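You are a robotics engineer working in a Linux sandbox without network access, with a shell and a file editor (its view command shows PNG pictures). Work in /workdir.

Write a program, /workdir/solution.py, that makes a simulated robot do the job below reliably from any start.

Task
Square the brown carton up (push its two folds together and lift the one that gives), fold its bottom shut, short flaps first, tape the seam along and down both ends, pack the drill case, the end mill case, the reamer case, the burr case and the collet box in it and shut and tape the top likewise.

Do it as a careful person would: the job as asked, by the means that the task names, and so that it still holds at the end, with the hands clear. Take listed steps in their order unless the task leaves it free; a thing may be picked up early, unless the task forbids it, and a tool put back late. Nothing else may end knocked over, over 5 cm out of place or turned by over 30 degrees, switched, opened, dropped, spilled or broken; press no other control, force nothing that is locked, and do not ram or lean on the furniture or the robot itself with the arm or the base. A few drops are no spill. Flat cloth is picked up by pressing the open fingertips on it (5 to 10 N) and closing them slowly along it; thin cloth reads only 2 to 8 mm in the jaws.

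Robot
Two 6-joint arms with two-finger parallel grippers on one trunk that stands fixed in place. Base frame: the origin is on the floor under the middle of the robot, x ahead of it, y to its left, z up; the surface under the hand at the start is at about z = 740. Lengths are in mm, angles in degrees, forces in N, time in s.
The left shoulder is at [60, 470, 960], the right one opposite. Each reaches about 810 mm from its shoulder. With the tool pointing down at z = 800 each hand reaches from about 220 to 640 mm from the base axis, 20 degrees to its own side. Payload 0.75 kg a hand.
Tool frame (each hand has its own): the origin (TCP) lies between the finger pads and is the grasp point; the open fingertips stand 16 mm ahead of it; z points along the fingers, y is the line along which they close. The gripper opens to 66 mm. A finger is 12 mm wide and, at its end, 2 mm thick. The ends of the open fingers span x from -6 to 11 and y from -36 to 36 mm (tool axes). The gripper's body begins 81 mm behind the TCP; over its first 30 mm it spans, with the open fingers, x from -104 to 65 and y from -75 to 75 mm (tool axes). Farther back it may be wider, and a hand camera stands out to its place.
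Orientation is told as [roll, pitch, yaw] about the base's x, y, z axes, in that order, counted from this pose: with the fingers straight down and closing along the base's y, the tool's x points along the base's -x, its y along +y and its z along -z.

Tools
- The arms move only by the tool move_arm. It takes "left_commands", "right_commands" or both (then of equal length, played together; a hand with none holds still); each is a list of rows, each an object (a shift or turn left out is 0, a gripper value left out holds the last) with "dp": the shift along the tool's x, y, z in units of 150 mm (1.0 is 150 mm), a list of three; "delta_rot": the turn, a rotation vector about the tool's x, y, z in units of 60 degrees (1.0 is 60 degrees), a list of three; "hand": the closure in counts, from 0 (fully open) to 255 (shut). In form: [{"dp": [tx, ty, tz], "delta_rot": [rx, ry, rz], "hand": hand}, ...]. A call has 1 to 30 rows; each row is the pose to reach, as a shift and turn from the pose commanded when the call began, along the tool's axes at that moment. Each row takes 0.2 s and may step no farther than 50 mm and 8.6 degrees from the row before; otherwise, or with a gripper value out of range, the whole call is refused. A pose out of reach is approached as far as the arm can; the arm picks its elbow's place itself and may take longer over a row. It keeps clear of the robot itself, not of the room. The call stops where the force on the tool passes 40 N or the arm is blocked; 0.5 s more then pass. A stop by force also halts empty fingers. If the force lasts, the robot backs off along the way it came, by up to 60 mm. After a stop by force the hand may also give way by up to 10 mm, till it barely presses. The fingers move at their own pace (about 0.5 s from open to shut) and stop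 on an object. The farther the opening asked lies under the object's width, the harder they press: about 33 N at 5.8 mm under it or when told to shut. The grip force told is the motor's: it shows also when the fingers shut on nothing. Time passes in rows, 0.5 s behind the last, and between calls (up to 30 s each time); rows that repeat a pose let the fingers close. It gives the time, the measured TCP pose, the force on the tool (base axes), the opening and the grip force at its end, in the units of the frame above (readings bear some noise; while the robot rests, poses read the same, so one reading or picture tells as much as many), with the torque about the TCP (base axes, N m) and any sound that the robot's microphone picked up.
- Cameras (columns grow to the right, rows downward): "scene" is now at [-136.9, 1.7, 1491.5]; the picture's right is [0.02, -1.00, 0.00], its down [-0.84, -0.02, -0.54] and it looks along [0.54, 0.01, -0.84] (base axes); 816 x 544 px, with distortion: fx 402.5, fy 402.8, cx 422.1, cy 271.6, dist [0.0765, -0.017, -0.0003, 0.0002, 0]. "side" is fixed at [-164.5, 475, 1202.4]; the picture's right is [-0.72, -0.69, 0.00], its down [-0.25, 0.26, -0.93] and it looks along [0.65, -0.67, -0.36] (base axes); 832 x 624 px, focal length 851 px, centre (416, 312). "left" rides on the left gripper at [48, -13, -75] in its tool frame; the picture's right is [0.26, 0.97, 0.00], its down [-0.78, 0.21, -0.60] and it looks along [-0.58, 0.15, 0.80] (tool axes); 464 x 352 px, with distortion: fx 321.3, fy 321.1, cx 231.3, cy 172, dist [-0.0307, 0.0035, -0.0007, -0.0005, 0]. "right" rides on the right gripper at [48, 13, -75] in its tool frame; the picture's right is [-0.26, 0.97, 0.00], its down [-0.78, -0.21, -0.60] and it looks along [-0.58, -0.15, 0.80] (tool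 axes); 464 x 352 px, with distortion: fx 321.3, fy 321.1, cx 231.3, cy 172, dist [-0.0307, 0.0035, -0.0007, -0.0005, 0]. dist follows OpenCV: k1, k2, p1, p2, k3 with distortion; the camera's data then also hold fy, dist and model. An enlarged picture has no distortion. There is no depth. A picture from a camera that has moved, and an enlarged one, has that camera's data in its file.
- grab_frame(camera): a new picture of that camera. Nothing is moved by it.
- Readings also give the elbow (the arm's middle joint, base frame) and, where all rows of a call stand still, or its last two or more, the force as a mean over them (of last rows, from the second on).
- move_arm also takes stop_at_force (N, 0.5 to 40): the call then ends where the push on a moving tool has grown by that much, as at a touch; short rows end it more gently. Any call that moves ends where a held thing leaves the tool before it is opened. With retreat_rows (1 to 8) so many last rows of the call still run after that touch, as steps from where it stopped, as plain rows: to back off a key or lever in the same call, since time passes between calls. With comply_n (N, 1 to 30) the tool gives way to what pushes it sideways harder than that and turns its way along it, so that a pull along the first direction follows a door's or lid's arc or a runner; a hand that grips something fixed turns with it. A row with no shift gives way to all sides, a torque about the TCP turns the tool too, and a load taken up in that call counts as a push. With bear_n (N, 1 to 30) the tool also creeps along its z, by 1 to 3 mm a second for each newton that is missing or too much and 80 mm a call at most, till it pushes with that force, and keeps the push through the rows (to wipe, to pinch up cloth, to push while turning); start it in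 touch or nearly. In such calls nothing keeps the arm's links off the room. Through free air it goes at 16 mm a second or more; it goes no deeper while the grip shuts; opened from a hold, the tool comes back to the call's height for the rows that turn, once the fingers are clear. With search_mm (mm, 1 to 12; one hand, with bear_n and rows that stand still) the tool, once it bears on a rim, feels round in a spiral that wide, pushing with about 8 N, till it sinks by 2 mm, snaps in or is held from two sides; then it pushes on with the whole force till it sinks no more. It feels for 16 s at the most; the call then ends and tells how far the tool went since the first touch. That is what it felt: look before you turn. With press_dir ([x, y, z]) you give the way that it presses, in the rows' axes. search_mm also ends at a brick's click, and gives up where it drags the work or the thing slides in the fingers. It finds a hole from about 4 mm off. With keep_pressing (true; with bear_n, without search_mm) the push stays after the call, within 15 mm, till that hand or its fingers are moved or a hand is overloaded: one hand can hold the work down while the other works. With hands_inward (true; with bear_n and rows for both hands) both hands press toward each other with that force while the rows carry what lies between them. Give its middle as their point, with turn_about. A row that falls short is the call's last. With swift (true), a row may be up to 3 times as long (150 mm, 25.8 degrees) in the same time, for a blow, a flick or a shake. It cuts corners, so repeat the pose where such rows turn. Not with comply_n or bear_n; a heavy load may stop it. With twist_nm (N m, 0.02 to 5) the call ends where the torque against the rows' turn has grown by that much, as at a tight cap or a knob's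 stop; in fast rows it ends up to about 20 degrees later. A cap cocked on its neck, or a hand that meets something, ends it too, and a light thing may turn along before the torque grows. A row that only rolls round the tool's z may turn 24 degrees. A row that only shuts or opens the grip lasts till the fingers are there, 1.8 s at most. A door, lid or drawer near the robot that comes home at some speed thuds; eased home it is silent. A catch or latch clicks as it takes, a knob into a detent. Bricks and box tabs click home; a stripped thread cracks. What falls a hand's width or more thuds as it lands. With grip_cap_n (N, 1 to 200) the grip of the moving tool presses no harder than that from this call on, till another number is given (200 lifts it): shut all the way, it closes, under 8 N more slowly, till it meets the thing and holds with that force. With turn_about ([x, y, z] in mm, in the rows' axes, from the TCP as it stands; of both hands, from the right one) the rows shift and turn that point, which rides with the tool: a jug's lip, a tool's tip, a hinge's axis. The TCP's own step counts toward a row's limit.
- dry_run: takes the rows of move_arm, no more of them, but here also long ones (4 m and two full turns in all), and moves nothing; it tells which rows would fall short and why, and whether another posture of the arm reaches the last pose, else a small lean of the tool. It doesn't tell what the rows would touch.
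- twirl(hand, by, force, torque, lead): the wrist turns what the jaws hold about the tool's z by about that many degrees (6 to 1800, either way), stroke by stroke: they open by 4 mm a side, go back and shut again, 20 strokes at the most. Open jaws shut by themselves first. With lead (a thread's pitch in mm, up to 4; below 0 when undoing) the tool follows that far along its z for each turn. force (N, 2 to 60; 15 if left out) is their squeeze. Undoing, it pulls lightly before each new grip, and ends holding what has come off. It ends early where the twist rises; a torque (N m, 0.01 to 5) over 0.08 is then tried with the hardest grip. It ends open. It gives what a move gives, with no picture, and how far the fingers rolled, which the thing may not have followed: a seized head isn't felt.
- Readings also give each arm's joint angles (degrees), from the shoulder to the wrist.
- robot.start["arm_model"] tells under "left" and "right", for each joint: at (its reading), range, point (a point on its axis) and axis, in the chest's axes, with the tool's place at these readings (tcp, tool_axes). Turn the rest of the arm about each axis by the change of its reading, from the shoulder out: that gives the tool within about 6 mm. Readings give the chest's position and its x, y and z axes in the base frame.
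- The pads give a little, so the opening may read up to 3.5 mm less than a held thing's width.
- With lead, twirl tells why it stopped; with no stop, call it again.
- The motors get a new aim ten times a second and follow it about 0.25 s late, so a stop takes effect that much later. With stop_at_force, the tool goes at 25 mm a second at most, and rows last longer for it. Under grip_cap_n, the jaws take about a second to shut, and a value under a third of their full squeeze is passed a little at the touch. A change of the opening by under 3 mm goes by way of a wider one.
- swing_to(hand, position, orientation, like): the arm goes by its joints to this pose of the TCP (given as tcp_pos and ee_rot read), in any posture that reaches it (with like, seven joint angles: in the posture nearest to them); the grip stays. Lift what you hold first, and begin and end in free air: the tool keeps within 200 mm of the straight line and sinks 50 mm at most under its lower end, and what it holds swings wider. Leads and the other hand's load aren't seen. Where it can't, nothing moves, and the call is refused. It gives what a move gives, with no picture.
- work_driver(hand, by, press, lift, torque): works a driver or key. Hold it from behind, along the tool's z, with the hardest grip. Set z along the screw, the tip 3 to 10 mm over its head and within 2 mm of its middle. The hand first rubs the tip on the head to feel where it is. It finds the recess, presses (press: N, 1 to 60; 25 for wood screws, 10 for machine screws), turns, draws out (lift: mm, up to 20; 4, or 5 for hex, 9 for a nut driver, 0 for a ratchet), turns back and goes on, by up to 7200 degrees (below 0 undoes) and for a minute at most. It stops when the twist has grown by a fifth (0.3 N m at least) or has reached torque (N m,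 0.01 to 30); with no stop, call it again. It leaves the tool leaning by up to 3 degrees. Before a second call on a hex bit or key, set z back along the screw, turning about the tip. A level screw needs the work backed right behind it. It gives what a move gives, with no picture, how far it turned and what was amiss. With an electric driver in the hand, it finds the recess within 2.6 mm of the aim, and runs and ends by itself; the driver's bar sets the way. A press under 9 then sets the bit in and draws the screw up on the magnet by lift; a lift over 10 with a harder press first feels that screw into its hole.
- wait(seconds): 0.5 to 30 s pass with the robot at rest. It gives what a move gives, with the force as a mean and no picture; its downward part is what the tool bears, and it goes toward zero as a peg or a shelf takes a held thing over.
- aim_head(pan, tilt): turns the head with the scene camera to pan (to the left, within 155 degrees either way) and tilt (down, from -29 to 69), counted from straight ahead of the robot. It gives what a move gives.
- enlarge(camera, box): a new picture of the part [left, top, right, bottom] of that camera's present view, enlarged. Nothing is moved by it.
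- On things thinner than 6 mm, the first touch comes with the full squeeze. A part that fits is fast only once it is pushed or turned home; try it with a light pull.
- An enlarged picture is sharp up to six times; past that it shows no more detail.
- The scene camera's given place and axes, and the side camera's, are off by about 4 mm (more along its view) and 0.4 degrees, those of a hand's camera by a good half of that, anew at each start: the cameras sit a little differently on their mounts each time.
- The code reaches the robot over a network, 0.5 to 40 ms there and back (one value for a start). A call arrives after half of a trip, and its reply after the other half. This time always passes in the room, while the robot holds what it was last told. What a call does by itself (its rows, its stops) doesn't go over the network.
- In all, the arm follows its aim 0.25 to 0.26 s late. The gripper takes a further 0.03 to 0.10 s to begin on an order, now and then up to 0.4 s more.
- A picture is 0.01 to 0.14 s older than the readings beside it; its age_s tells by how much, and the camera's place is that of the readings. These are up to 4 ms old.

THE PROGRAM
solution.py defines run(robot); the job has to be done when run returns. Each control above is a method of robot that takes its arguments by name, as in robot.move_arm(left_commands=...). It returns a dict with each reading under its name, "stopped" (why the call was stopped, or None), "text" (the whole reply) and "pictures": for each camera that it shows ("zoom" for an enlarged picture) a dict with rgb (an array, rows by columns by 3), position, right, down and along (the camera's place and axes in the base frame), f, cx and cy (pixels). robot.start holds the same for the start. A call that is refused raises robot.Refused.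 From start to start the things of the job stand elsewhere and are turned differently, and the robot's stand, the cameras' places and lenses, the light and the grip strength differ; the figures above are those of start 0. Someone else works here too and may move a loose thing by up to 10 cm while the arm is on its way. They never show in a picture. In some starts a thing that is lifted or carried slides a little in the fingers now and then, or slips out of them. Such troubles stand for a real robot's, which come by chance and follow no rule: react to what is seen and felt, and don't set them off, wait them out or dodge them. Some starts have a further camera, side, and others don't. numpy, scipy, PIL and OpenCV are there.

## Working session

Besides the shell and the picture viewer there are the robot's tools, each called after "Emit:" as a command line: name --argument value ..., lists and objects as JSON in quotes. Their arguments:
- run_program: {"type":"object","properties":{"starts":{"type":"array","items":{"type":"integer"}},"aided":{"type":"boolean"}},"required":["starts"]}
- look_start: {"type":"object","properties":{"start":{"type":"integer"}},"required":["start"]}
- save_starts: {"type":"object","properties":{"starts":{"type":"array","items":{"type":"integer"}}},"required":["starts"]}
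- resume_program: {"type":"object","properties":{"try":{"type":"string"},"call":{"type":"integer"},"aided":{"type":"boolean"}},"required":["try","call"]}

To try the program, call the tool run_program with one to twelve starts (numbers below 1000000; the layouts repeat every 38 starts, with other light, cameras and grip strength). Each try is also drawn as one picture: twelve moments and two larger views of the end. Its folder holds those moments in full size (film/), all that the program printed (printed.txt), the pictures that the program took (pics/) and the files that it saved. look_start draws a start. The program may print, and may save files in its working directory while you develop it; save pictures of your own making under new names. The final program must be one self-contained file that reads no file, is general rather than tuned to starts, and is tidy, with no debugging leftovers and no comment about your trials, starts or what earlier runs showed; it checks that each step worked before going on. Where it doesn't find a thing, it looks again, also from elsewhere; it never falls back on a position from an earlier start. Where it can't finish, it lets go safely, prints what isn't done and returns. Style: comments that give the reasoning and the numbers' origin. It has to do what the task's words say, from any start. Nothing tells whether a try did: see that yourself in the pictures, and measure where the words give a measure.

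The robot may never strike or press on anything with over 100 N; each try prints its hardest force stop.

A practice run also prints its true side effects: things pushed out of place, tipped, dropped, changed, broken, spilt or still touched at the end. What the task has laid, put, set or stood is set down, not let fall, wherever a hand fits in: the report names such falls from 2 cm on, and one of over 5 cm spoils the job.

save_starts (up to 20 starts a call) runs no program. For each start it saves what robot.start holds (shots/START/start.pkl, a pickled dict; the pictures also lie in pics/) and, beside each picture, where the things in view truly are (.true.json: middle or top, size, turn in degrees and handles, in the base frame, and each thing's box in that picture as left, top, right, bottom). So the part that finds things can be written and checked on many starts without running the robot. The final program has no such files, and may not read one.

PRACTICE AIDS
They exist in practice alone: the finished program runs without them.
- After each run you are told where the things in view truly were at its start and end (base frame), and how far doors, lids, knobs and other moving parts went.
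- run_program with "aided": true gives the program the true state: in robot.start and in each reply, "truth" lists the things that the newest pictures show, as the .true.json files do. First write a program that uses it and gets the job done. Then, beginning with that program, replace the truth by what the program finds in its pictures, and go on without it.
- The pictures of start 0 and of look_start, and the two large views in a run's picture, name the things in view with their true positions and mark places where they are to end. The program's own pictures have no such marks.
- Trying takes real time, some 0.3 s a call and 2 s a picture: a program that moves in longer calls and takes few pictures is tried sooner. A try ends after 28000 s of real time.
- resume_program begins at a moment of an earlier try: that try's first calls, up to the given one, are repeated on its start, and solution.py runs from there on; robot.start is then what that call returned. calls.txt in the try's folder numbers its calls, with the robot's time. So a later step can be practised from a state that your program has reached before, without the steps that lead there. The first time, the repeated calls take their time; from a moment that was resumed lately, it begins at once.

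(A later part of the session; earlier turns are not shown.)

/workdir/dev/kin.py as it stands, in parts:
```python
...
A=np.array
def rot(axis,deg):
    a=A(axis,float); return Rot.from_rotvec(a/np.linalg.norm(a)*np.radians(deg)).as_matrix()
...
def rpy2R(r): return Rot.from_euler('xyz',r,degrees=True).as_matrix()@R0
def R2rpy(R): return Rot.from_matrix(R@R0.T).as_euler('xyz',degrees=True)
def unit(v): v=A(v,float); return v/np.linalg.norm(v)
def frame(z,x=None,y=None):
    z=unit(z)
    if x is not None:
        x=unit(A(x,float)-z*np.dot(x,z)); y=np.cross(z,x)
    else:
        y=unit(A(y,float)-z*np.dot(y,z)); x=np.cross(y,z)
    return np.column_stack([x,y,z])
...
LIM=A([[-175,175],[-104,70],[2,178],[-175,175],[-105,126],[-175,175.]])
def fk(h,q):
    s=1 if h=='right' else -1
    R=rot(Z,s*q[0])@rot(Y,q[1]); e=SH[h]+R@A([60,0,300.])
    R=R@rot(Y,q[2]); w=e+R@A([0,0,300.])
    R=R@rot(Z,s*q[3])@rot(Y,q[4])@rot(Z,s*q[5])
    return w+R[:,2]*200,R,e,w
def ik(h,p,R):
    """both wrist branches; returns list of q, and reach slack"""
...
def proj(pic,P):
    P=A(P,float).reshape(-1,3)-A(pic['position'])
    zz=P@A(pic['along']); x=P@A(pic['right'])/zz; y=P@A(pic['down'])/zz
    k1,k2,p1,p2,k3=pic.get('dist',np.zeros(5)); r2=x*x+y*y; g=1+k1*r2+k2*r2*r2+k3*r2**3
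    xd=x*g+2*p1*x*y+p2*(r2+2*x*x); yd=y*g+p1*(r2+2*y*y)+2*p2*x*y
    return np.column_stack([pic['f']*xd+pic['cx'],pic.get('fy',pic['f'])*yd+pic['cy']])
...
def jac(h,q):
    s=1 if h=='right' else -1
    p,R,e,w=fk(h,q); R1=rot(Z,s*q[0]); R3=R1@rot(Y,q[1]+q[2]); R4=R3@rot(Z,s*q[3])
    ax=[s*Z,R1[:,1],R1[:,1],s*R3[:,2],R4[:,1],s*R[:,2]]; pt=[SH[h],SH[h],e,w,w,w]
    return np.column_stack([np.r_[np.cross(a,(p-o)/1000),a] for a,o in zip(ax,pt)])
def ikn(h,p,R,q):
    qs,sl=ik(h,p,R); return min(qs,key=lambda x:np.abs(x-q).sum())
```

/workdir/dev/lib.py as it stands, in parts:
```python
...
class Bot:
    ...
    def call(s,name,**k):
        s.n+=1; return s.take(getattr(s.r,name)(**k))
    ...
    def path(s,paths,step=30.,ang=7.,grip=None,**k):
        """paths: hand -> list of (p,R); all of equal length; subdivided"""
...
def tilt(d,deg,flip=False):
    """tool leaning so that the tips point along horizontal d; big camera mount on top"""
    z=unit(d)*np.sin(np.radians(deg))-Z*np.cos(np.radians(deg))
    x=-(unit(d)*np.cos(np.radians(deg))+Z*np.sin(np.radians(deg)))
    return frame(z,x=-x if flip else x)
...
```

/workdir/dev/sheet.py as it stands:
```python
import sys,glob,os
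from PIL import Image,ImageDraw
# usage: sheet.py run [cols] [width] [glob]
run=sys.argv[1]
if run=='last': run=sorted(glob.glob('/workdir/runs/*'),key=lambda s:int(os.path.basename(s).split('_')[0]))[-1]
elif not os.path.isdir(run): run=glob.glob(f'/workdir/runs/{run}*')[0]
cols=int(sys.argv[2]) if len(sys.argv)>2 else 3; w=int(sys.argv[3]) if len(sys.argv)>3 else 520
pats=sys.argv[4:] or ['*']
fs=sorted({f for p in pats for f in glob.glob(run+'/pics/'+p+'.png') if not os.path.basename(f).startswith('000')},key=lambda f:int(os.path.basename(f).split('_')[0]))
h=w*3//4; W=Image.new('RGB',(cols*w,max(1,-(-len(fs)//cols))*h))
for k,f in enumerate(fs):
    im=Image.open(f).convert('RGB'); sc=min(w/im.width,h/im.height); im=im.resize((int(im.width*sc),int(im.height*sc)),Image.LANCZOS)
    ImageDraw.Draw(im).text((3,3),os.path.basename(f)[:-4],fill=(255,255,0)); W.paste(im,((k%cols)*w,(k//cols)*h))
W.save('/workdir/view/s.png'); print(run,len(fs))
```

```bash
cd /workdir; grep -v '^left\|^chest\|^head\|allow\|elbow' view/log.txt | cut -c1-400; cd dev; python3 -c "
from kin import *
import pickle
np.set_printoptions(precision=2,suppress=True,linewidth=200)
D=pickle.load(open('../view/id.pkl','rb'))
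E=[];T=[]
for q,qc,F,M in D:
    t=-jac('right',q).T@np.r_[F,M]; E.append(qc-q);T.append(t)
E=A(E);T=A(T)
for i in list(range(0,25,3))+list(range(25,len(E))): print(E[i],T[i])
for j in range(6):
    k=np.polyfit(np.radians(E[:,j]),T[:,j],1); print(j,k,np.std(np.polyval(k,np.radians(E[:,j]))-T[:,j]), np.abs(T[:25,j]).mean(),np.abs(E[:25,j]).mean())
"
```

```text
clock: 2.4
right_tcp_pos: [397.4, -300.2, 890.0]
right_ee_rot: [1.7, -14.1, 89.6]
right_ft_force: [5.2, 2.3, -1.6]
right_torque: [-0.05, 0.12, 0.07]
right_gripper_width: 66.0
right_gripper_force: 0.1
right_joint angles: [19.4, 10.1, 0.0, 112.5, 16.9, 55.5, -79.9]
STOP stopped in row 1 (right hand): the force on the tool passed its limit at 44 N (the readings are from after the stop); the commanded pose is now the measured one
[29]  r p[ 557.  -302.8  757.6] err[0. 0. 0.] r[-0.4 -9.2  0.1] F[-2.1 -0.8  0.4] w0.0 g0.0 q[20 44 82 -5 45 23] stopped in row 1 (right hand): the force on the tool passed its limit at 44 N (the readings are from after the stop); the commanded pose is now the measured one 
[30]  r p[ 557.5 -288.   759.8] err[ 0.5 -0.2  2.2] r[-0.2 -9.5  0. ] F[-6.3 -2.3  2.3] w0.0 g0.1 q[21 45 80 -5 46 25]  
[31]  r p[ 557.3 -273.4  760.3] err[ 0.3 -0.6  2.7] r[-0.2 -9.6  0. ] F[-5.6 -2.7  0.9] w0.0 g0.1 q[23 46 78 -5 47 26]  
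[32]  r p[ 555.6 -288.   757.6] err[-1.4 14.8  0. ] r[ 0.1 -9.6  0.8] F[7.5 6.7 1.7] w0.0 g0.1 q[21 45 81 -5 45 24]  
[33]  r p[ 553.9 -301.3  757.6] err[-3.1 21.5  0. ] r[ 0.2 -9.5  1.4] F[5.8 5.3 0.6] w0.0 g0.0 q[20 44 83 -4 44 21]  
[34]  r p[ 557.7 -303.   760.8] err[ 0.7 -0.2  3.2] r[-0.1 -9.5 -0.1] F[-5.1 -2.6  1.4] w0.0 g0.1 q[20 44 82 -5 45 23]  
[35]  r p[ 561.4 -301.6  760.3] err[-0.6  1.2  2.7] r[-0.2 -9.6 -0.1] F[-5.5 -2.4  2.7] w0.0 g0.1 q[20 45 81 -5 46 23]  
[36]  r p[ 557.5 -303.2  757.6] err[ 5.5 -0.4  0. ] r[-0.1 -9.8 -0.2] F[10.2  3.9  1.6] w0.0 g0.0 q[20 44 82 -5 44 23]  
[37]  r p[ 557.  -303.4  759.1] err[ 0.  -0.6  1.5] r[-0.3 -9.4 -0.2] F[-5.2 -2.7  1.3] w0.0 g0.0 q[20 44 82 -5 45 23]  
STOP stopped in row 1 (right hand): the force on the tool changed by as much as was asked; the commanded pose now lies on the row's line, as far along as the tool got
clock: 62.4
right_tcp_pos: [558.9, -301.2, 785.3]
right_ee_rot: [-0.2, -9.2, 0.0]
right_ft_force: [-0.3, -0.4, -0.8]
right_torque: [0.03, -0.19, 0.0]
right_gripper_width: 0.0
right_gripper_force: 0.0
right_joint angles: [19.9, 41.7, 0.0, 80.9, -4.4, 48.9, 22.5]
stops so far: 1, the hardest at 44 N
stopped in row 1 (right hand): the force on the tool changed by as much as was asked; the commanded pose now lies on the row's line, as far along as the tool got
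clock: 64.4
right_tcp_pos: [562.8, -270.5, 781.9]
right_ee_rot: [0.1, -9.6, -0.1]
right_ft_force: [-6.8, -2.5, 1.2]
right_torque: [0.08, -0.09, -0.03]
right_gripper_width: 0.0
right_gripper_force: 0.1
right_joint angles: [23.0, 44.4, 0.0, 76.4, -4.8, 50.4, 25.8]
stops so far: 1, the hardest at 44 N
[-0.22 -1.73  0.21  0.43 -0.35 -0.41] [ 0.04 -0.33  1.46 -0.11  0.96  0.04]
[ 0.22 -1.5   0.07  0.51 -0.1   0.12] [ 0.48 -0.53  1.23 -0.04  0.87  0.06]
[-0.29 -1.48  0.32  0.77 -0.11 -0.02] [ 0.37  0.06  1.61 -0.19  0.86  0.01]
[-0.02 -0.32 -1.05 -0.13  0.51  0.01] [-0.3  -0.31 -1.72 -0.08 -1.04 -0.02]
[ 0.09 -0.21 -1.06  0.56  0.54  0.08] [-0.4  -0.07 -1.48  0.21 -1.    0.  ]
[ 0.06 -1.43 -0.11  0.21  0.59 -0.32] [ 0.21 -0.19  1.77 -0.07  1.31  0.08]
[-0.07 -0.19  0.01  0.03 -0.39 -0.05] [ 0.24  0.86  0.6  -0.06  0.06 -0.03]
[-0.03 -0.42 -0.68  0.3   0.27 -0.08] [-0.29 -0.38 -1.58  0.21 -0.91  0.01]
[-0.09 -0.78  0.08  0.37  0.54 -0.1 ] [ 0.2  -0.1   1.17 -0.1   0.89  0.05]
[ 0.17  0.95 -0.21 -0.15 -1.54  0.28] [ 0.19  9.36 -0.34  0.05 -3.41  0.05]
[ 0.02 -0.12  0.08 -0.   -0.08 -0.05] [ 0.04 -0.31 -0.8   0.07 -0.5   0.03]
[ 0.14  0.24 -0.28 -0.15  0.33  0.16] [ 0.03  0.   -1.72 -0.08 -1.12 -0.04]
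[ 0.12  0.39 -0.31 -0.07  0.33  0.1 ] [ 0.21 -0.66 -1.92 -0.   -1.1   0.02]
[-1.48 -0.42  0.78 -0.3   0.22 -0.45] [-1.97  2.66  3.84 -0.45  1.81  0.01]
[-2.19 -0.54  0.86 -0.54  0.01 -0.43] [-1.61  1.57  2.69 -0.24  1.26  0.01]
[ 0.12  0.28 -0.12 -0.2   0.12  0.15] [ 0.45 -0.24 -1.58  0.01 -0.92 -0.03]
[-0.07  0.34 -0.38 -0.1   0.3  -0.17] [ 0.31  0.35 -1.36 -0.02 -0.98 -0.04]
[ 0.32 -0.66  1.1  -0.11  0.16  0.07] [-0.21  2.98  4.46  0.01  2.13 -0.03]
[ 0.12  0.18 -0.22 -0.    0.22 -0.25] [ 0.47 -0.35 -1.69  0.09 -0.98  0.  ]
[-0.23 -0.28  0.36 -0.05 -0.03 -0.07] [ 0.09  2.59  1.65 -0.01  0.23  0.04]
[ 0.12  0.38 -0.32 -0.4   0.42  0.15] [ 0.19  0.24 -1.45 -0.11 -0.97 -0.07]
[-0.12  0.66 -0.82  0.11  1.05 -0.04] [-0.18 -1.   -2.42  0.02 -1.37  0.06]
[-0.18 -0.12  0.18 -0.   -0.08 -0.15] [-0.24  3.47  2.16  0.03  0.29  0.03]
[-0.37 -0.14  0.13  0.28  0.21 -0.59] [-0.53  3.6   2.49 -0.04  0.48  0.04]
[ 0.12  0.08 -0.22 -0.3   0.32  0.45] [ 0.48 -0.96 -2.03  0.01 -1.04 -0.04]
0 [47.23  0.03] 0.3084903352174166 0.21314144176862165 0.1483527515511801
1 [54.17  0.95] 1.716466729565844 0.41905977403544986 0.912722623878067
2 [157.87   0.59] 0.9486291801964425 1.2559082351119417 0.49269825613950047
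3 [ 4.88 -0.03] 0.12068880537547805 0.10293581745355575 0.3307573220998121
4 [-1.87 -0.06] 1.0620704690224039 0.7078517816637947 0.3514372422822939
5 [-2.06  0.  ] 0.03872212816406299 0.0349928915733265 0.25018310340164474
```

```bash
cd /workdir; cat > solution.py <<'E'
import sys,os; sys.path.insert(0,'/workdir/dev')
from lib import *
import pickle
@dev
def run(b):
    rng=np.random.default_rng(1); D={h:[] for h in H}; S={'left':1,'right':-1}
    for h in H:
        p,R=A([350,250*S[h],1000.]),tilt(-S[h]*Y,25)
        b.call('swing_to',hand=h,position=p.tolist(),orientation=R2rpy(R).tolist()); b.nom[h]=(p,R)
    qc={h:ikn(h,*b.nom[h],b.q(h)) for h in H}
    for i in range(60):
        P={}
        for h in H:
            while 1:
                q=qc[h]+rng.uniform(-1,1,6)*(15 if i%3 else 1.5); p,R,e,w=fk(h,q)
                if 880<p[2]<1150 and 280<p[0]<520 and 140<p[1]*S[h]<600 and 20<q[4]<110 and R[2,2]<-0.2 and q[2]>30 and abs(q[3])<90 and abs(q[5])<150: break
            P[h]=[fk(h,qc[h]+(q-qc[h])*k/6)[:2] for k in range(1,7)]; qc[h]=q
        b.path(P,step=45,ang=8); q1={h:b.q(h) for h in H}
        b.call('wait',seconds=1)
        for h in H: D[h].append((qc[h],q1[h],b.q(h),A(b.last[h+'_ft_force'])))
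    pickle.dump(D,open('/workdir/view/id%d.pkl'%abs(b.r.start['right_tcp_pos'][1]),'wb'))
E
rm view/id*.pkl
```

```text
(no output)
```

Emit:
run_program --starts '[7,16]'

```text
start 7: the program ran to its end; ended at 204 s after 122 calls; force stops 0; side effects: none; picture: runs/010_start7/film.png
truly, at the start (base frame, mm): brown carton middle [360.0, -145.0, 742.0], turned -88.0 degrees; drill case middle [458.0, 216.0, 751.0], turned 14.0 degrees; brown carton inside top [318.0, -146.0, 818.0], turned -88.0 degrees; end mill case middle [317.0, 180.0, 752.0], turned 82.0 degrees; reamer case middle [515.0, 71.0, 753.0], turned -84.0 degrees; burr case middle [631.0, 80.0, 750.0], turned -41.0 degrees; collet box middle [612.0, 310.0, 764.0], turned -148.0 degrees; brown carton left wall middle [359.0, -119.0, 748.0], turned to 2.0 degrees (shut 90.0, open 0.0); brown carton left top flap middle [442.0, -117.0, 748.0], turned to 0.0 degrees (shut 90.0, open 0.0); brown carton front top flap middle [446.0, -142.0, 742.0], turned to 0.0 degrees (shut 90.0, open 0.0); brown carton left bottom flap middle [277.0, -122.0, 748.0], turned to 0.0 degrees (shut 90.0, open 0.0); brown carton back wall middle [364.0, -294.0, 751.0], turned to 178.0 degrees (shut 90.0, open 0.0); brown carton front bottom flap middle [274.0, -147.0, 742.0], turned to 0.0 degrees (shut 90.0, open 0.0); brown carton back top flap middle [450.0, -292.0, 751.0], turned to 0.0 degrees (shut 90.0, open 0.0); brown carton back bottom flap middle [278.0, -297.0, 751.0], turned to 0.0 degrees (shut 90.0, open 0.0); blue tape gun middle [534.0, -526.0, 769.0], turned 25.0 degrees
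truly, at the end (base frame, mm): brown carton middle [360.0, -145.0, 742.0], turned -88.0 degrees; drill case middle [458.0, 216.0, 751.0], turned 14.0 degrees; brown carton inside top [318.0, -146.0, 818.0], turned -88.0 degrees; end mill case middle [317.0, 180.0, 752.0], turned 82.0 degrees; reamer case middle [515.0, 71.0, 753.0], turned -84.0 degrees; burr case middle [631.0, 80.0, 750.0], turned -41.0 degrees; collet box middle [612.0, 310.0, 764.0], turned -148.0 degrees; brown carton back wall middle [364.0, -294.0, 751.0], turned to 178.0 degrees (shut 90.0, open 0.0); brown carton back bottom flap middle [278.0, -297.0, 751.0], turned to 0.0 degrees (shut 90.0, open 0.0); brown carton back top flap middle [450.0, -292.0, 751.0], turned to 0.0 degrees (shut 90.0, open 0.0); blue tape gun middle [534.0, -526.0, 769.0], turned 25.0 degrees; brown carton front bottom flap middle [274.0, -147.0, 742.0], turned to 0.0 degrees (shut 90.0, open 0.0); brown carton left wall middle [359.0, -119.0, 748.0], turned to 2.0 degrees (shut 90.0, open 0.0); brown carton left bottom flap middle [277.0, -122.0, 748.0], turned to 0.0 degrees (shut 90.0, open 0.0); brown carton front top flap middle [446.0, -142.0, 742.0], turned to 0.0 degrees (shut 90.0, open 0.0); brown carton left top flap middle [442.0, -117.0, 748.0], turned to 0.0 degrees (shut 90.0, open 0.0)
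truly, parts that move: brown carton left wall turns from 90 (shut) to 0 (open) degrees: 2 at the start, 2 to 2 on the way, 2 at the end; brown carton left top flap turns from 90 (shut) to 0 (open) degrees: 0 at the start, 0 to 0 on the way, 0 at the end; brown carton front top flap turns from 90 (shut) to 0 (open) degrees: 0 at the start, 0 to 0 on the way, 0 at the end; brown carton left bottom flap turns from 90 (shut) to 0 (open) degrees: 0 at the start, 0 to 0 on the way, 0 at the end; brown carton back wall turns from 90 (shut) to 0 (open) degrees: 178 at the start, 178 to 178 on the way, 178 at the end; brown carton front bottom flap turns from 90 (shut) to 0 (open) degrees: 0 at the start, 0 to 0 on the way, 0 at the end; brown carton back top flap turns from 90 (shut) to 0 (open) degrees: 0 at the start, 0 to 0 on the way, 0 at the end; brown carton back bottom flap turns from 90 (shut) to 0 (open) degrees: 0 at the start, 0 to 0 on the way, 0 at the end

start 16: the program ran to its end; ended at 200 s after 122 calls; force stops 0; side effects: none; picture: runs/010_start16/film.png
truly, at the start (base frame, mm): drill case middle [339.0, 3.0, 751.0], turned -29.0 degrees; brown carton inside top [317.0, -241.0, 818.0], turned -98.0 degrees; end mill case middle [390.0, 116.0, 752.0], turned 20.0 degrees; reamer case middle [473.0, -60.0, 753.0], turned -60.0 degrees; burr case middle [575.0, 49.0, 750.0], turned -95.0 degrees; collet box middle [511.0, 161.0, 764.0], turned -57.0 degrees; brown carton left wall middle [362.0, -222.0, 748.0], turned to 2.0 degrees (shut 90.0, open 0.0); brown carton left bottom flap middle [281.0, -211.0, 748.0], turned to 0.0 degrees (shut 90.0, open 0.0); brown carton left top flap middle [444.0, -234.0, 748.0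], turned to 0.0 degrees (shut 90.0, open 0.0); brown carton front bottom flap middle [273.0, -235.0, 742.0], turned to 0.0 degrees (shut 90.0, open 0.0); brown carton front top flap middle [444.0, -259.0, 742.0], turned to 0.0 degrees (shut 90.0, open 0.0); brown carton back wall middle [339.0, -396.0, 751.0], turned to 178.0 degrees (shut 90.0, open 0.0); brown carton back bottom flap middle [253.0, -384.0, 751.0], turned to 0.0 degrees (shut 90.0, open 0.0); brown carton back top flap middle [424.0, -407.0, 751.0], turned to 0.0 degrees (shut 90.0, open 0.0); brown carton right wall middle [335.0, -421.0, 744.0], turned to 2.0 degrees (shut 90.0, open 0.0); brown carton right bottom flap middle [253.0, -409.0, 744.0], turned to -0.0 degrees (shut 90.0, open 0.0)
truly, at the end (base frame, mm): drill case middle [339.0, 3.0, 751.0], turned -29.0 degrees; brown carton inside top [317.0, -241.0, 818.0], turned -98.0 degrees; end mill case middle [390.0, 116.0, 752.0], turned 20.0 degrees; reamer case middle [473.0, -60.0, 753.0], turned -60.0 degrees; burr case middle [575.0, 49.0, 750.0], turned -95.0 degrees; collet box middle [511.0, 161.0, 764.0], turned -57.0 degrees; brown carton back wall middle [339.0, -396.0, 751.0], turned to 178.0 degrees (shut 90.0, open 0.0); brown carton right wall middle [335.0, -421.0, 744.0], turned to 2.0 degrees (shut 90.0, open 0.0); brown carton back top flap middle [424.0, -407.0, 751.0], turned to 0.0 degrees (shut 90.0, open 0.0); brown carton back bottom flap middle [253.0, -384.0, 751.0], turned to 0.0 degrees (shut 90.0, open 0.0); brown carton right top flap middle [417.0, -432.0, 744.0], turned to -0.0 degrees (shut 90.0, open 0.0); brown carton right bottom flap middle [253.0, -409.0, 744.0], turned to -0.0 degrees (shut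 90.0, open 0.0); brown carton left wall middle [362.0, -222.0, 748.0], turned to 2.0 degrees (shut 90.0, open 0.0); brown carton front top flap middle [444.0, -259.0, 742.0], turned to 0.0 degrees (shut 90.0, open 0.0); brown carton front bottom flap middle [273.0, -235.0, 742.0], turned to 0.0 degrees (shut 90.0, open 0.0); blue tape gun middle [447.0, -574.0, 769.0], turned -2.0 degrees
truly, parts that move: brown carton left wall turns from 90 (shut) to 0 (open) degrees: 2 at the start, 2 to 2 on the way, 2 at the end; brown carton left bottom flap turns from 90 (shut) to 0 (open) degrees: 0 at the start, 0 to 0 on the way, 0 at the end; brown carton left top flap turns from 90 (shut) to 0 (open) degrees: 0 at the start, 0 to 0 on the way, 0 at the end; brown carton front bottom flap turns from 90 (shut) to 0 (open) degrees: 0 at the start, 0 to 0 on the way, 0 at the end; brown carton front top flap turns from 90 (shut) to 0 (open) degrees: 0 at the start, 0 to 0 on the way, 0 at the end; brown carton back wall turns from 90 (shut) to 0 (open) degrees: 178 at the start, 178 to 178 on the way, 178 at the end; brown carton back bottom flap turns from 90 (shut) to 0 (open) degrees: 0 at the start, 0 to 0 on the way, 0 at the end; brown carton back top flap turns from 90 (shut) to 0 (open) degrees: 0 at the start, 0 to 0 on the way, 0 at the end
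```

```bash
cd /workdir/dev; cat ../view/log.txt | cut -c1-200; python3 -c "
from kin import *
import pickle,glob
np.set_printoptions(precision=2,suppress=True,linewidth=200)
for f in glob.glob('../view/id*.pkl'):
  DD=pickle.load(open(f,'rb'))
  for h,D in DD.items():
    qc=A([d[0] for d in D]); q1=A([d[1] for d in D]); q=A([d[2] for d in D]); dq=np.diff(qc,axis=0); qc,q1,q=qc[1:],q1[1:],q[1:]
    print(f,h,'settle',np.abs(q-q1).mean(0))
    s=lambda x:np.sin(np.radians(x))
    for j in range(6):
        m=np.abs(dq[:,j])>2.5
        Rz=A([fk(h,x)[1][:,2] for x in q]); d=A([[np.cos(np.radians(x[0])),np.sin(np.radians(x[0]))*(1 if h=='right' else -1),0] for x in q])
        M=[np.ones(len(q)),np.sign(dq[:,j]),dq[:,j]/10]
        if j==1: M+=[s(q[:,1]+11.3),s(q[:,1]+q[:,2]),(Rz*d).sum(1)]
        if j==2: M+=[s(q[:,1]+q[:,2]),(Rz*d).sum(1)]
        if j in(3,4): M+=[A([jac(h,x)[2,j]*5 for x in q])]
        M=A(M).T; e=(q-qc)[:,j]; k=np.linalg.lstsq(M[m],e[m],rcond=None)[0]; print('  ',j,k,'res %.2f'%np.std(M[m]@k-e[m]))
"
```

```text
../view/id226.pkl left settle [0.02 0.05 0.08 0.04 0.06 0.05]
   0 [ 0.03 -0.13 -0.03] res 0.18
   1 [-0.18 -0.64  0.05  1.68  0.73  0.13] res 0.18
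   2 [-0.37 -0.38  0.03  0.79  0.2 ] res 0.25
   3 [-0.07 -0.17  0.01 -0.64] res 0.11
   4 [ 0.02  0.06 -0.2  -0.03] res 0.24
   5 [-0.04 -0.   -0.11] res 0.18
../view/id226.pkl right settle [0.03 0.04 0.08 0.07 0.06 0.05]
   0 [-0.04  0.18 -0.26] res 0.34
   1 [ 0.42 -0.11 -0.16  0.75  0.1   0.55] res 0.24
   2 [-0.59 -0.39  0.14  1.05 -0.34] res 0.23
   3 [ 0.28 -0.28 -0.03 -0.96] res 0.35
   4 [ 0.16 -0.19  0.01 -0.13] res 0.40
   5 [-0.16 -0.58  0.42] res 0.47
../view/id172.pkl left settle [0.02 0.05 0.09 0.06 0.04 0.06]
   0 [ 0.03 -0.17  0.04] res 0.09
   1 [ 0.14 -0.5  -0.08  1.1   0.5   0.23] res 0.10
   2 [-0.08 -0.43  0.01  0.41  0.08] res 0.13
   3 [-0.08 -0.14  0.   -0.6 ] res 0.11
   4 [ 0.04 -0.11 -0.07 -0.23] res 0.13
   5 [ 0.01 -0.09 -0.1 ] res 0.17
../view/id172.pkl right settle [0.04 0.05 0.06 0.07 0.06 0.08]
   0 [-0.08 -0.09 -0.08] res 0.20
   1 [ 0.22 -0.25 -0.05  0.7   0.46  0.05] res 0.14
   2 [-0.46 -0.3  -0.02  0.94 -0.08] res 0.11
   3 [ 0.21 -0.14 -0.11 -0.72] res 0.17
   4 [ 0.    0.04 -0.25 -0.32] res 0.17
   5 [-0.21 -0.19 -0.05] res 0.32
```

```bash
cd /workdir/dev; python3 -c "
from kin import *
import pickle,glob
np.set_printoptions(precision=2,suppress=True,linewidth=200)
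for f in glob.glob('../view/id*.pkl'):
  DD=pickle.load(open(f,'rb'))
  for h,D in DD.items():
   for hyp in (0,1,2):
    qc=A([d[0] for d in D]); q=A([d[2] for d in D]); dq=np.diff(qc,axis=0)
    if hyp:
        p,R=fk(h,qc[0])[:2]; out=[qc[0]]
        for i in range(1,len(qc)):
            p0,Ra=fk(h,qc[i-1])[:2]; p1,Rb=fk(h,qc[i])[:2]; Rm=fk(h,q[i-1])[1]
            p=p+Rm@Ra.T@(p1-p0); R=R@Ra.T@Rb if hyp==1 else Rm@Ra.T@Rb@Rm.T@R
            out.append(ikn(h,p,R,q[i]))
        qc=A(out)
    qc,q=qc[1:],q[1:]
    s=lambda x:np.sin(np.radians(x)); res=[]
    for j in range(6):
        m=np.abs(dq[:,j])>2.5
        Rz=A([fk(h,x)[1][:,2] for x in q]); d=A([[np.cos(np.radians(x[0])),np.sin(np.radians(x[0]))*(1 if h=='right' else -1),0] for x in q])
        M=[np.ones(len(q)),np.sign(dq[:,j])]
        if j==1: M+=[s(q[:,1]+11.3),s(q[:,1]+q[:,2]),(Rz*d).sum(1)]
        if j==2: M+=[s(q[:,1]+q[:,2]),(Rz*d).sum(1)]
        if j in(3,4): M+=[A([jac(h,x)[2,j]*5 for x in q])]
        M=A(M).T; e=(q-qc)[:,j]; k=np.linalg.lstsq(M[m],e[m],rcond=None)[0]; res.append(np.std(M[m]@k-e[m]))
    print(h,hyp,A(res))
    if hyp==0 and '226' in f and h=='right': print(np.hstack([dq,q-qc])[:22])
"
```

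```text
left 0 [0.18 0.18 0.25 0.11 0.24 0.19]
left 1 [0.25 0.34 0.45 0.15 0.38 0.3 ]
left 2 [0.49 0.38 0.5  0.87 0.54 0.74]
right 0 [0.35 0.25 0.23 0.35 0.4  0.49]
[[ -8.9   -7.13   7.51  -6.59  -0.44  14.42  -0.03   0.55   0.53  -0.09  -0.11  -0.36]
 [  0.48 -11.52   3.7    8.3    3.39  12.52  -0.31   0.77   0.03  -0.39   0.1   -0.58]
 [  0.28  -0.72   1.02   0.03   0.03   0.76  -0.09   0.79   0.31  -0.22  -0.03  -0.24]
 [ -8.54   4.18   9.15  13.91 -10.48  -0.53   0.16   0.11   0.05  -0.63   0.35   0.3 ]
 [  5.74  -9.64  -3.11 -14.83  -7.13  -2.36  -0.38   1.05   0.87  -0.     0.38  -0.14]
 [  1.1    0.4    0.93  -0.47   0.13  -0.91  -0.19   0.66   0.04  -0.23  -0.06  -0.03]
 [  5.94 -11.14  -3.71  -2.37   4.95  -1.32   0.18   0.9    0.35  -0.25  -0.     0.29]
 [  0.18   8.55  -6.15   8.06   0.77 -10.53  -0.21   0.14   0.9   -0.12   0.13  -0.28]
 [ -0.94  -0.32  -0.8    1.02  -0.33   1.42   0.03   0.47   0.8   -0.14   0.26  -0.3 ]
 [ -8.96  14.65   7.75  -4.21   4.25  -3.57  -0.    -0.28   0.25   0.07   0.01  -0.03]
 [  7.45  -1.72  -8.72  12.15 -14.5   -5.89  -0.35   1.04   0.38  -0.78   0.91   0.26]
 [ -0.41   0.78  -1.42  -0.16  -0.38  -0.07  -0.14   0.25   0.6   -0.43   0.59  -0.17]
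 [ 10.84   6.97   3.05  -6.37   8.48  -7.46   0.02   0.78  -0.66  -0.15  -0.09   0.09]
 [-13.98  -9.4    5.24   2.12 -10.24  13.56   0.21   1.08  -0.1   -0.47   0.15  -0.07]
 [ -1.36  -0.98  -0.92   0.11  -0.15   1.37   0.27   0.95   0.73  -0.28   0.2   -0.34]
 [ -6.35 -12.07   7.23   4.52   3.2  -13.98   0.62   0.82  -0.2   -0.9   -0.3    0.74]
 [-11.03  -3.4   -4.82  11.23  -2.44 -12.54   0.35   0.52   0.62  -1.13   0.24   0.78]
 [  0.44   1.34  -0.45   0.77  -1.3   -1.    -0.08   0.18   0.67  -0.1    0.04  -0.22]
 [ -6.85   2.29   9.16  -6.98  -6.5    9.73  -0.84  -0.01  -0.09   0.38   1.35  -1.05]
 [ -9.1   -7.7   -0.18   0.67  -0.63   1.23   0.26   0.79   0.29  -0.68   0.18   0.51]
 [ -0.98  -0.04  -0.37   0.37  -0.    -1.39   0.04   0.53   0.66   0.15  -0.02  -0.5 ]
 [ -8.88  -4.4    1.3   -2.17 -11.32  13.97  -0.18   0.33   0.26  -0.18   0.41  -0.17]]
right 1 [0.73 0.44 0.42 0.61 0.9  0.91]
right 2 [0.92 0.44 0.43 0.63 0.97 0.95]
left 0 [0.09 0.1  0.13 0.11 0.13 0.18]
left 1 [0.18 0.35 0.35 0.17 0.55 0.38]
left 2 [0.45 0.38 0.37 0.75 0.62 0.68]
right 0 [0.2  0.14 0.11 0.17 0.19 0.32]
right 1 [0.62 0.34 0.34 0.51 0.77 0.93]
right 2 [0.86 0.39 0.28 0.44 0.66 0.82]
```

```bash
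cd /workdir; cat > dev/lib.py <<'E'
from kin import *
import time,pickle,os
np.set_printoptions(precision=1,suppress=True,linewidth=200)
H=('left','right'); L_,R_=H
KP=A([43,265,227,10.4,37,10.4]); FR=A([.12,.45,.38,.17,.1,.1])
def sag(h,q):
    s=lambda x:np.sin(np.radians(x)); J=jac(h,q)
    return A([0,.15+1.05*s(q[1]+11.3)+.45*s(q[1]+q[2])-J[2,4],-.35+.8*s(q[1]+q[2]),-3.5*J[2,3],-1*J[2,4],0])
class Bot:
    def __init__(s,robot):
        s.r=robot; s.last=robot.start; s.n=0; s.truth={}; s.now={}; s.pics={}; s.mem={}
        s.take(robot.start)
        s.nom={h:s.pose(h) for h in H}; s.cmd=dict(s.nom); s.qd={h:s.q(h) for h in H}
        s.bias={h:np.zeros(6) for h in H}; s.fs={h:np.zeros(6) for h in H}; s.F={h:np.zeros(6) for h in H}
    def save(s,name):
        pickle.dump({k:v for k,v in s.__dict__.items() if k!='r'},open(f'/workdir/view/{name}.pkl','wb')); print('SAVED',name,'at call',s.n)
    def load(s,name): s.__dict__.update(pickle.load(open(f'/workdir/view/{name}.pkl','rb')))
    def take(s,r):
        if 'left_tcp_pos' in r: s.last=r
        if r.get('truth') and r.get('pictures'):
            t=r['truth']; t=t['things'] if isinstance(t,dict) else t
            s.now={x['name']:x for x in t}; s.truth.update(s.now)
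        s.pics.update(r.get('pictures',{}))
        return r
    def call(s,name,**k):
        s.n+=1; return s.take(getattr(s.r,name)(**k))
    def pose(s,h): return A(s.last[h+'_tcp_pos'],float),rpy2R(s.last[h+'_ee_rot'])
    def q(s,h): return np.delete(A(s.last[h+'_joint angles']),2)
    def err(s,h): return s.pose(h)[0]-s.nom[h][0]
    def show(s,tag='',hs=H):
        l=s.last
        for h in hs:
            print(f"[{s.n}]{tag} {h[0]} p{np.round(s.pose(h)[0]).astype(int)} e{s.err(h)} F{np.round(A(l[h+'_ft_force'])).astype(int)} w{l[h+'_gripper_width']} g{l[h+'_gripper_force']:.0f} q{np.round(s.q(h)).astype(int)}", l.get('sound',''))
    def tocmd(s,h,p,R,F):
        q=ikn(h,p,R,s.qd[h])
        if ik(h,p,R)[1]<0 or (q<LIM[:,0]).any() or (q>LIM[:,1]).any() or np.abs(q-s.qd[h]).max()>40: print('!!reach',h,p,q)
        s.fs[h]=np.clip(s.fs[h]+(q-s.qd[h])/0.15,-1,1); s.qd[h]=q
        return fk(h,q-sag(h,q)+FR*s.fs[h]+s.bias[h]+np.degrees(jac(h,q).T@F/KP))[:2]
    def path(s,paths,step=30.,ang=6.,grip=None,F=None,**k):
        hs=list(paths); n=len(paths[hs[0]]); rows={h:[] for h in hs}; cur={h:s.nom[h] for h in hs}; cf={h:s.F[h] for h in hs}
        for i in range(n):
            m=1; nf={}
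            for h in hs:
                w=paths[h][i]; p,R=w[:2]; nf[h]=cf[h] if len(w)<3 else np.r_[w[2],np.zeros(6)][:6]
                if F and h in F: nf[h]=np.r_[F[h],np.zeros(6)][:6]
                m=max(m,np.linalg.norm(p-cur[h][0])/step,np.degrees(Rot.from_matrix(cur[h][1].T@R).magnitude())/ang,np.linalg.norm((nf[h]-cf[h])[:3])/1.5)
            m=int(np.ceil(m-1e-6))
            for h in hs:
                p,R=paths[h][i][:2]; rv=Rot.from_matrix(cur[h][1].T@R).as_rotvec()
                rows[h]+=[s.tocmd(h,cur[h][0]+(p-cur[h][0])*j/m,cur[h][1]@Rot.from_rotvec(rv*j/m).as_matrix(),cf[h]+(nf[h]-cf[h])*j/m) for j in range(1,m+1)]
                cur[h]=(A(p,float),R); cf[h]=nf[h]
        s.nom.update(cur); s.F.update(cf)
        N=len(rows[hs[0]]); i=0
        while i<N:
            j=min(N,i+30); kw={}
            for h in hs:
                for jj in range(i,j):
                    if Rot.from_matrix(s.cmd[h][1].T@rows[h][jj][1]).magnitude()>2.9: j=jj;break
            for h in hs:
                p0,Rr=s.cmd[h]; out=[]
                for p,R in rows[h][i:j]:
                    d={'dp':(Rr.T@(p-p0)/150).tolist(),'delta_rot':(Rot.from_matrix(Rr.T@R).as_rotvec(degrees=True)/60).tolist()}
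                    if grip and h in grip: d['hand']=int(round(255*(1-min(grip[h],66)/66)))
                    out.append(d)
                kw[h+'_commands']=out
            r=s.call('move_arm',**kw,**k)
            for h in hs: s.cmd[h]=rows[h][j-1]
            if r['stopped']:
                print('STOP',r['stopped'])
                for h in hs: s.cmd[h]=s.nom[h]=s.pose(h); s.qd[h]=s.q(h); s.F[h]=np.zeros(6); s.bias[h]=np.zeros(6)
                return r
            i=j
        return r
    def learn(s,*hs):
        for h in hs: s.bias[h]=s.bias[h]+ikn(h,*s.nom[h],s.q(h))-ikn(h,*s.pose(h),s.q(h))
    def go(s,h,p=None,R=None,w=None,fix=0,F=None,**k):
        p=s.nom[h][0] if p is None else A(p,float); R=s.nom[h][1] if R is None else R
        r=s.path({h:[(p,R)]},grip=None if w is None else {h:w},F=None if F is None else {h:F},**k)
        for _ in range(fix):
            s.learn(h); r=s.path({h:[(p,R)]})
        return r
    def go2(s,l,r,wl=None,wr=None,fix=0,**k):
        g={h:w for h,w in zip(H,(wl,wr)) if w is not None}
        P={'left':[l],'right':[r]}
        o=s.path(P,grip=g,**k)
        for _ in range(fix):
            s.learn(*H); o=s.path(P)
        return o
    def by(s,h,d,**k): return s.go(h,s.nom[h][0]+A(d,float),**k)
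    def grip(s,h,w,**k): return s.path({h:[s.nom[h]]*2},grip={h:w},**k)
    def grab(s,c): return s.call('grab_frame',camera=c)['pictures'][c]
    def zoom(s,c,P,size):
        pic=s.pics[c]; uv=proj(pic,P)[0]; hh,ww=pic['rgb'].shape[:2]
        w=min(ww,size/((A(P)-pic['position'])@pic['along'])*pic['f']); hgt=w*hh/ww
        l=np.clip(uv[0]-w/2,0,ww-w); t=np.clip(uv[1]-hgt/2,0,hh-hgt)
        return s.call('enlarge',camera=c,box=[int(l),int(t),int(l+w),int(t+hgt)])['pictures']['zoom']
    def angles(s):
        o={k.replace('brown carton ',''):v['now'] for k,v in s.now.items() if 'now' in v}
        c=s.now.get('brown carton',{}); g=s.now.get('blue tape gun')
        print('   T',c.get('centre'),c.get('yaw'),c.get('tilt'),' '.join(''.join(w[0] for w in k.split())+'=%.0f'%v for k,v in sorted(o.items())), ('G',g['centre'],g['yaw'],g['tilt']) if g and g['centre'][2]>770 else '')
def tilt(d,deg,flip=False):
    """tool leaning so that the tips point along horizontal d; big camera mount on top"""
    z=unit(d)*np.sin(np.radians(deg))-Z*np.cos(np.radians(deg))
    x=-(unit(d)*np.cos(np.radians(deg))+Z*np.sin(np.radians(deg)))
    return frame(z,x=-x if flip else x)
def tip(P,R,off=(0,0,16)): return (A(P,float)-R@A(off,float),R)
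def cs(d): return np.cos(np.radians(d))
def sn(d): return np.sin(np.radians(d))
def dev(fn):
    def run(robot):
        import contextlib,traceback
        with open('/workdir/view/log.txt','w') as f, contextlib.redirect_stdout(f):
            try: fn(Bot(robot))
            except Exception: traceback.print_exc(file=f)
    return run
E
cat > solution.py <<'E'
import sys,os; sys.path.insert(0,'/workdir/dev')
from lib import *
@dev
def run(b):
    c=A([360,-145,740.]); bb=rot(Z,-88)@X
    L=c-102*bb; M=c+100*bb; Rr=c+252*bb
    RL=tilt(bb,25); o=(6,0,16); o2=(0,-16,16)
    sc=lambda t:tilt(-bb,t)@rot(Z,-90)
    RR=sc(35); print(RR@A([0,-1,0]))
    V=lambda:(b.zoom('scene',c+80*bb+50*Z,600),b.angles())
    b.go2(tip(L-14*bb+80*Z,RL,o),tip(Rr+12*bb+80*Z,RR,o2),wl=50,wr=30); b.show()
    b.go2(tip(L-14*bb+20*Z,RL,o),tip(Rr+12*bb+20*Z,RR,o2),fix=1); b.show()
    b.go2(tip(L-14*bb-3*Z,RL,o),tip(Rr+12*bb-3*Z,RR,o2),step=5); b.show(); V()
    z0=b.err(R_)[2]-3
    b.go(R_,*tip(Rr-10*bb+(z0)*Z,RR,o2),step=5); b.show(); V()
    b.go(R_,*tip(Rr-15*bb+(z0+6)*Z,RR,o2),step=5,F=-8*bb); b.show(); V()
    L=L-8*bb; M=M-8*bb
    for ph in (10,20,35,50,70,90,110):
        P=M+152*(bb*cs(ph)+Z*sn(ph))
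        d=unit(P-L)
        b.go2(tip(L-6*bb-3*Z,tilt(bb,25+ph/6),o),tip(P-10*d,sc(35+ph/8),(0,-16+min(ph,50)*16/50,16))+(-6*d,),step=8); b.show(hs=[R_]); V()
E
```

```text
(no output)
```

Emit:
run_program --starts '[7]' --aided true

```text
start 7: the program ran to its end; ended at 28 s after 24 calls; force stops 3, the hardest at 52 N; side effects: none; picture: runs/011_start7/film.png
truly, at the start (base frame, mm): brown carton middle [360.0, -145.0, 742.0], turned -88.0 degrees; drill case middle [458.0, 216.0, 751.0], turned 14.0 degrees; brown carton inside top [318.0, -146.0, 818.0], turned -88.0 degrees; end mill case middle [317.0, 180.0, 752.0], turned 82.0 degrees; reamer case middle [515.0, 71.0, 753.0], turned -84.0 degrees; burr case middle [631.0, 80.0, 750.0], turned -41.0 degrees; collet box middle [612.0, 310.0, 764.0], turned -148.0 degrees; brown carton left wall middle [359.0, -119.0, 748.0], turned to 2.0 degrees (shut 90.0, open 0.0); brown carton left top flap middle [442.0, -117.0, 748.0], turned to 0.0 degrees (shut 90.0, open 0.0); brown carton front top flap middle [446.0, -142.0, 742.0], turned to 0.0 degrees (shut 90.0, open 0.0); brown carton left bottom flap middle [277.0, -122.0, 748.0], turned to 0.0 degrees (shut 90.0, open 0.0); brown carton back wall middle [364.0, -294.0, 751.0], turned to 178.0 degrees (shut 90.0, open 0.0); brown carton front bottom flap middle [274.0, -147.0, 742.0], turned to 0.0 degrees (shut 90.0, open 0.0); brown carton back top flap middle [450.0, -292.0, 751.0], turned to 0.0 degrees (shut 90.0, open 0.0); brown carton back bottom flap middle [278.0, -297.0, 751.0], turned to 0.0 degrees (shut 90.0, open 0.0); blue tape gun middle [534.0, -526.0, 769.0], turned 25.0 degrees
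truly, at the end (base frame, mm): brown carton middle [360.0, -137.0, 742.0], turned -89.0 degrees; drill case middle [458.0, 216.0, 751.0], turned 14.0 degrees; brown carton inside top [318.0, -138.0, 818.0], turned -89.0 degrees; end mill case middle [317.0, 180.0, 752.0], turned 82.0 degrees; reamer case middle [515.0, 71.0, 753.0], turned -84.0 degrees; burr case middle [631.0, 80.0, 750.0], turned -41.0 degrees; collet box middle [612.0, 310.0, 764.0], turned -148.0 degrees; brown carton left wall middle [359.0, -112.0, 748.0], turned to 2.0 degrees (shut 90.0, open 0.0); brown carton left top flap middle [442.0, -110.0, 748.0], turned to 0.0 degrees (shut 90.0, open 0.0); brown carton left bottom flap middle [277.0, -114.0, 748.0], turned to 0.0 degrees (shut 90.0, open 0.0); brown carton front top flap middle [446.0, -135.0, 742.0], turned to 0.0 degrees (shut 90.0, open 0.0); brown carton front bottom flap middle [273.0, -139.0, 742.0], turned to 0.0 degrees (shut 90.0, open 0.0); brown carton back wall middle [363.0, -287.0, 751.0], turned to 178.0 degrees (shut 90.0, open 0.0); brown carton back bottom flap middle [277.0, -289.0, 751.0], turned to 0.0 degrees (shut 90.0, open 0.0); brown carton back top flap middle [449.0, -285.0, 751.0], turned to 0.0 degrees (shut 90.0, open 0.0); brown carton right bottom flap middle [281.0, -314.0, 744.0], turned to -0.0 degrees (shut 90.0, open 0.0)
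truly, parts that move: brown carton left wall turns from 90 (shut) to 0 (open) degrees: 2 at the start, 2 to 2 on the way, 2 at the end; brown carton left top flap turns from 90 (shut) to 0 (open) degrees: 0 at the start, 0 to 0 on the way, 0 at the end; brown carton front top flap turns from 90 (shut) to 0 (open) degrees: 0 at the start, 0 to 0 on the way, 0 at the end; brown carton left bottom flap turns from 90 (shut) to 0 (open) degrees: 0 at the start, 0 to 0 on the way, 0 at the end; brown carton back wall turns from 90 (shut) to 0 (open) degrees: 178 at the start, 178 to 178 on the way, 178 at the end; brown carton front bottom flap turns from 90 (shut) to 0 (open) degrees: 0 at the start, 0 to 0 on the way, 0 at the end; brown carton back top flap turns from 90 (shut) to 0 (open) degrees: 0 at the start, 0 to 0 on the way, 0 at the end; brown carton back bottom flap turns from 90 (shut) to 0 (open) degrees: 0 at the start, 0 to 0 on the way, 0 at the end
```

```bash
cd /workdir; python3 dev/sheet.py last 4 420; cut -c1-150 view/log.txt
```

```text
/workdir/runs/011_start7 10
[-0.   0.8  0.6]
[2] l p[358 -32 853] e[ 1.8 -4.5 16.2] F[-3  5  1] w49.9 g0 q[ 55  39  76  19  44 -45] 
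[2] r p[ 372 -428  829] e[2.4 2.6 5.1] F[ 2 -1  2] w30.0 g0 q[-14  16 127  43  56 133] 
[4] l p[356 -28 776] e[-0.  -0.8 -0.5] F[-2  3  2] w49.9 g0 q[ 55  46  78  22  37 -49] 
[4] r p[ 372 -431  764] e[ 1.7  0.5 -0.1] F[-3  2  2] w30.0 g0 q[-14  28 126  49  48 124] 
STOP stopped in row 5 (right hand): the force on the tool passed its limit at 49 N (the readings are from after the stop); the commanded pose is now t
[5] l p[354 -27 760] e[0. 0. 0.] F[ 2 -2  1] w50.2 g0 q[ 55  48  78  23  36 -50] 
[5] r p[ 371 -432  762] e[0. 0. 0.] F[0 0 6] w28.6 g0 q[-14  29 126  50  48 122] 
   T [360.0, -145.0, 742.0] -88.0 0 bbf=0 btf=0 bw=178 fbf=0 ftf=0 lbf=0 ltf=0 lw=2 rbf=-0 
STOP stopped in row 7 (right hand): the force on the tool passed its limit at 52 N (the readings are from after the stop); the commanded pose is now t
[7] l p[353 -26 760] e[-0.7  0.5  0.1] F[-2  3  3] w49.8 g0 q[ 55  48  78  23  36 -49] 
[7] r p[ 373 -431  762] e[0. 0. 0.] F[0 1 5] w27.3 g0 q[-14  28 127  52  46 122] 
   T [360.0, -145.0, 742.0] -88.0 0 bbf=0 btf=0 bw=178 fbf=0 ftf=0 lbf=0 ltf=0 lw=2 rbf=-0 
STOP stopped in row 7 (right hand): the force on the tool passed its limit at 40 N (the readings are from after the stop); the commanded pose is now t
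[9] l p[353 -26 760] e[-0.9  0.4  0.1] F[-2  2  2] w49.7 g0 q[ 55  48  78  23  36 -49] 
[9] r p[ 376 -410  761] e[0. 0. 0.] F[1 1 2] w24.4 g0 q[-11  28 128  56  46 122] 
   T [360.0, -145.0, 742.0] -88.0 0 bbf=0 btf=0 bw=178 fbf=0 ftf=0 lbf=0 ltf=0 lw=2 rbf=-0 
[11] r p[ 367 -378  777] e[-1.7 18.2  5.7] F[ 3  1 -5] w25.4 g0 q[ -6  26 128  55  48 125] 
   T [360.0, -137.0, 742.0] -89.0 0 bbf=0 btf=0 bw=178 fbf=0 ftf=0 lbf=0 ltf=0 lw=2 rbf=-0 
[13] r p[ 365 -368  803] e[-3.9 19.3  5.5] F[ 1  0 -4] w25.4 g0 q[ -4  21 129  54  51 130] 
   T [360.0, -137.0, 742.0] -89.0 0 bbf=0 btf=0 bw=178 fbf=0 ftf=0 lbf=0 ltf=0 lw=2 rbf=-0 
[15] r p[ 364 -348  840] e[-3.2 17.3  5.7] F[ 5  0 -3] w25.4 g0 q[ -2  15 129  54  54 135] 
   T [360.0, -137.0, 742.0] -89.0 0 bbf=0 btf=0 bw=178 fbf=0 ftf=0 lbf=0 ltf=0 lw=2 rbf=-0 
[17] r p[ 363 -319  870] e[-3.4 17.1  5.4] F[ 0  0 -3] w25.4 g0 q[  3  11 128  55  56 142] 
   T [360.0, -137.0, 742.0] -89.0 0 bbf=0 btf=0 bw=178 fbf=0 ftf=0 lbf=0 ltf=0 lw=2 rbf=-0 
[19] r p[ 360 -278  894] e[-5.5 13.7  4.6] F[ 0  0 -2] w25.4 g0 q[ 10   8 127  58  56 147] 
   T [360.0, -137.0, 742.0] -89.0 0 bbf=0 btf=0 bw=178 fbf=0 ftf=0 lbf=0 ltf=0 lw=2 rbf=-0 
[21] r p[ 355 -230  899] e[-8.5 10.8  2. ] F[-4 -1  2] w25.4 g0 q[ 18   9 126  62  52 150] 
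   T [360.0, -137.0, 742.0] -89.0 0 bbf=0 btf=0 bw=178 fbf=0 ftf=0 lbf=0 ltf=0 lw=2 rbf=-0 
[23] r p[ 352 -182  888] e[-9.1  8.2  1.1] F[-3 -3  3] w25.4 g0 q[ 25  13 124  70  48 149] 
   T [360.0, -137.0, 742.0] -89.0 0 bbf=0 btf=0 bw=178 fbf=0 ftf=0 lbf=0 ltf=0 lw=2 rbf=-0 
```

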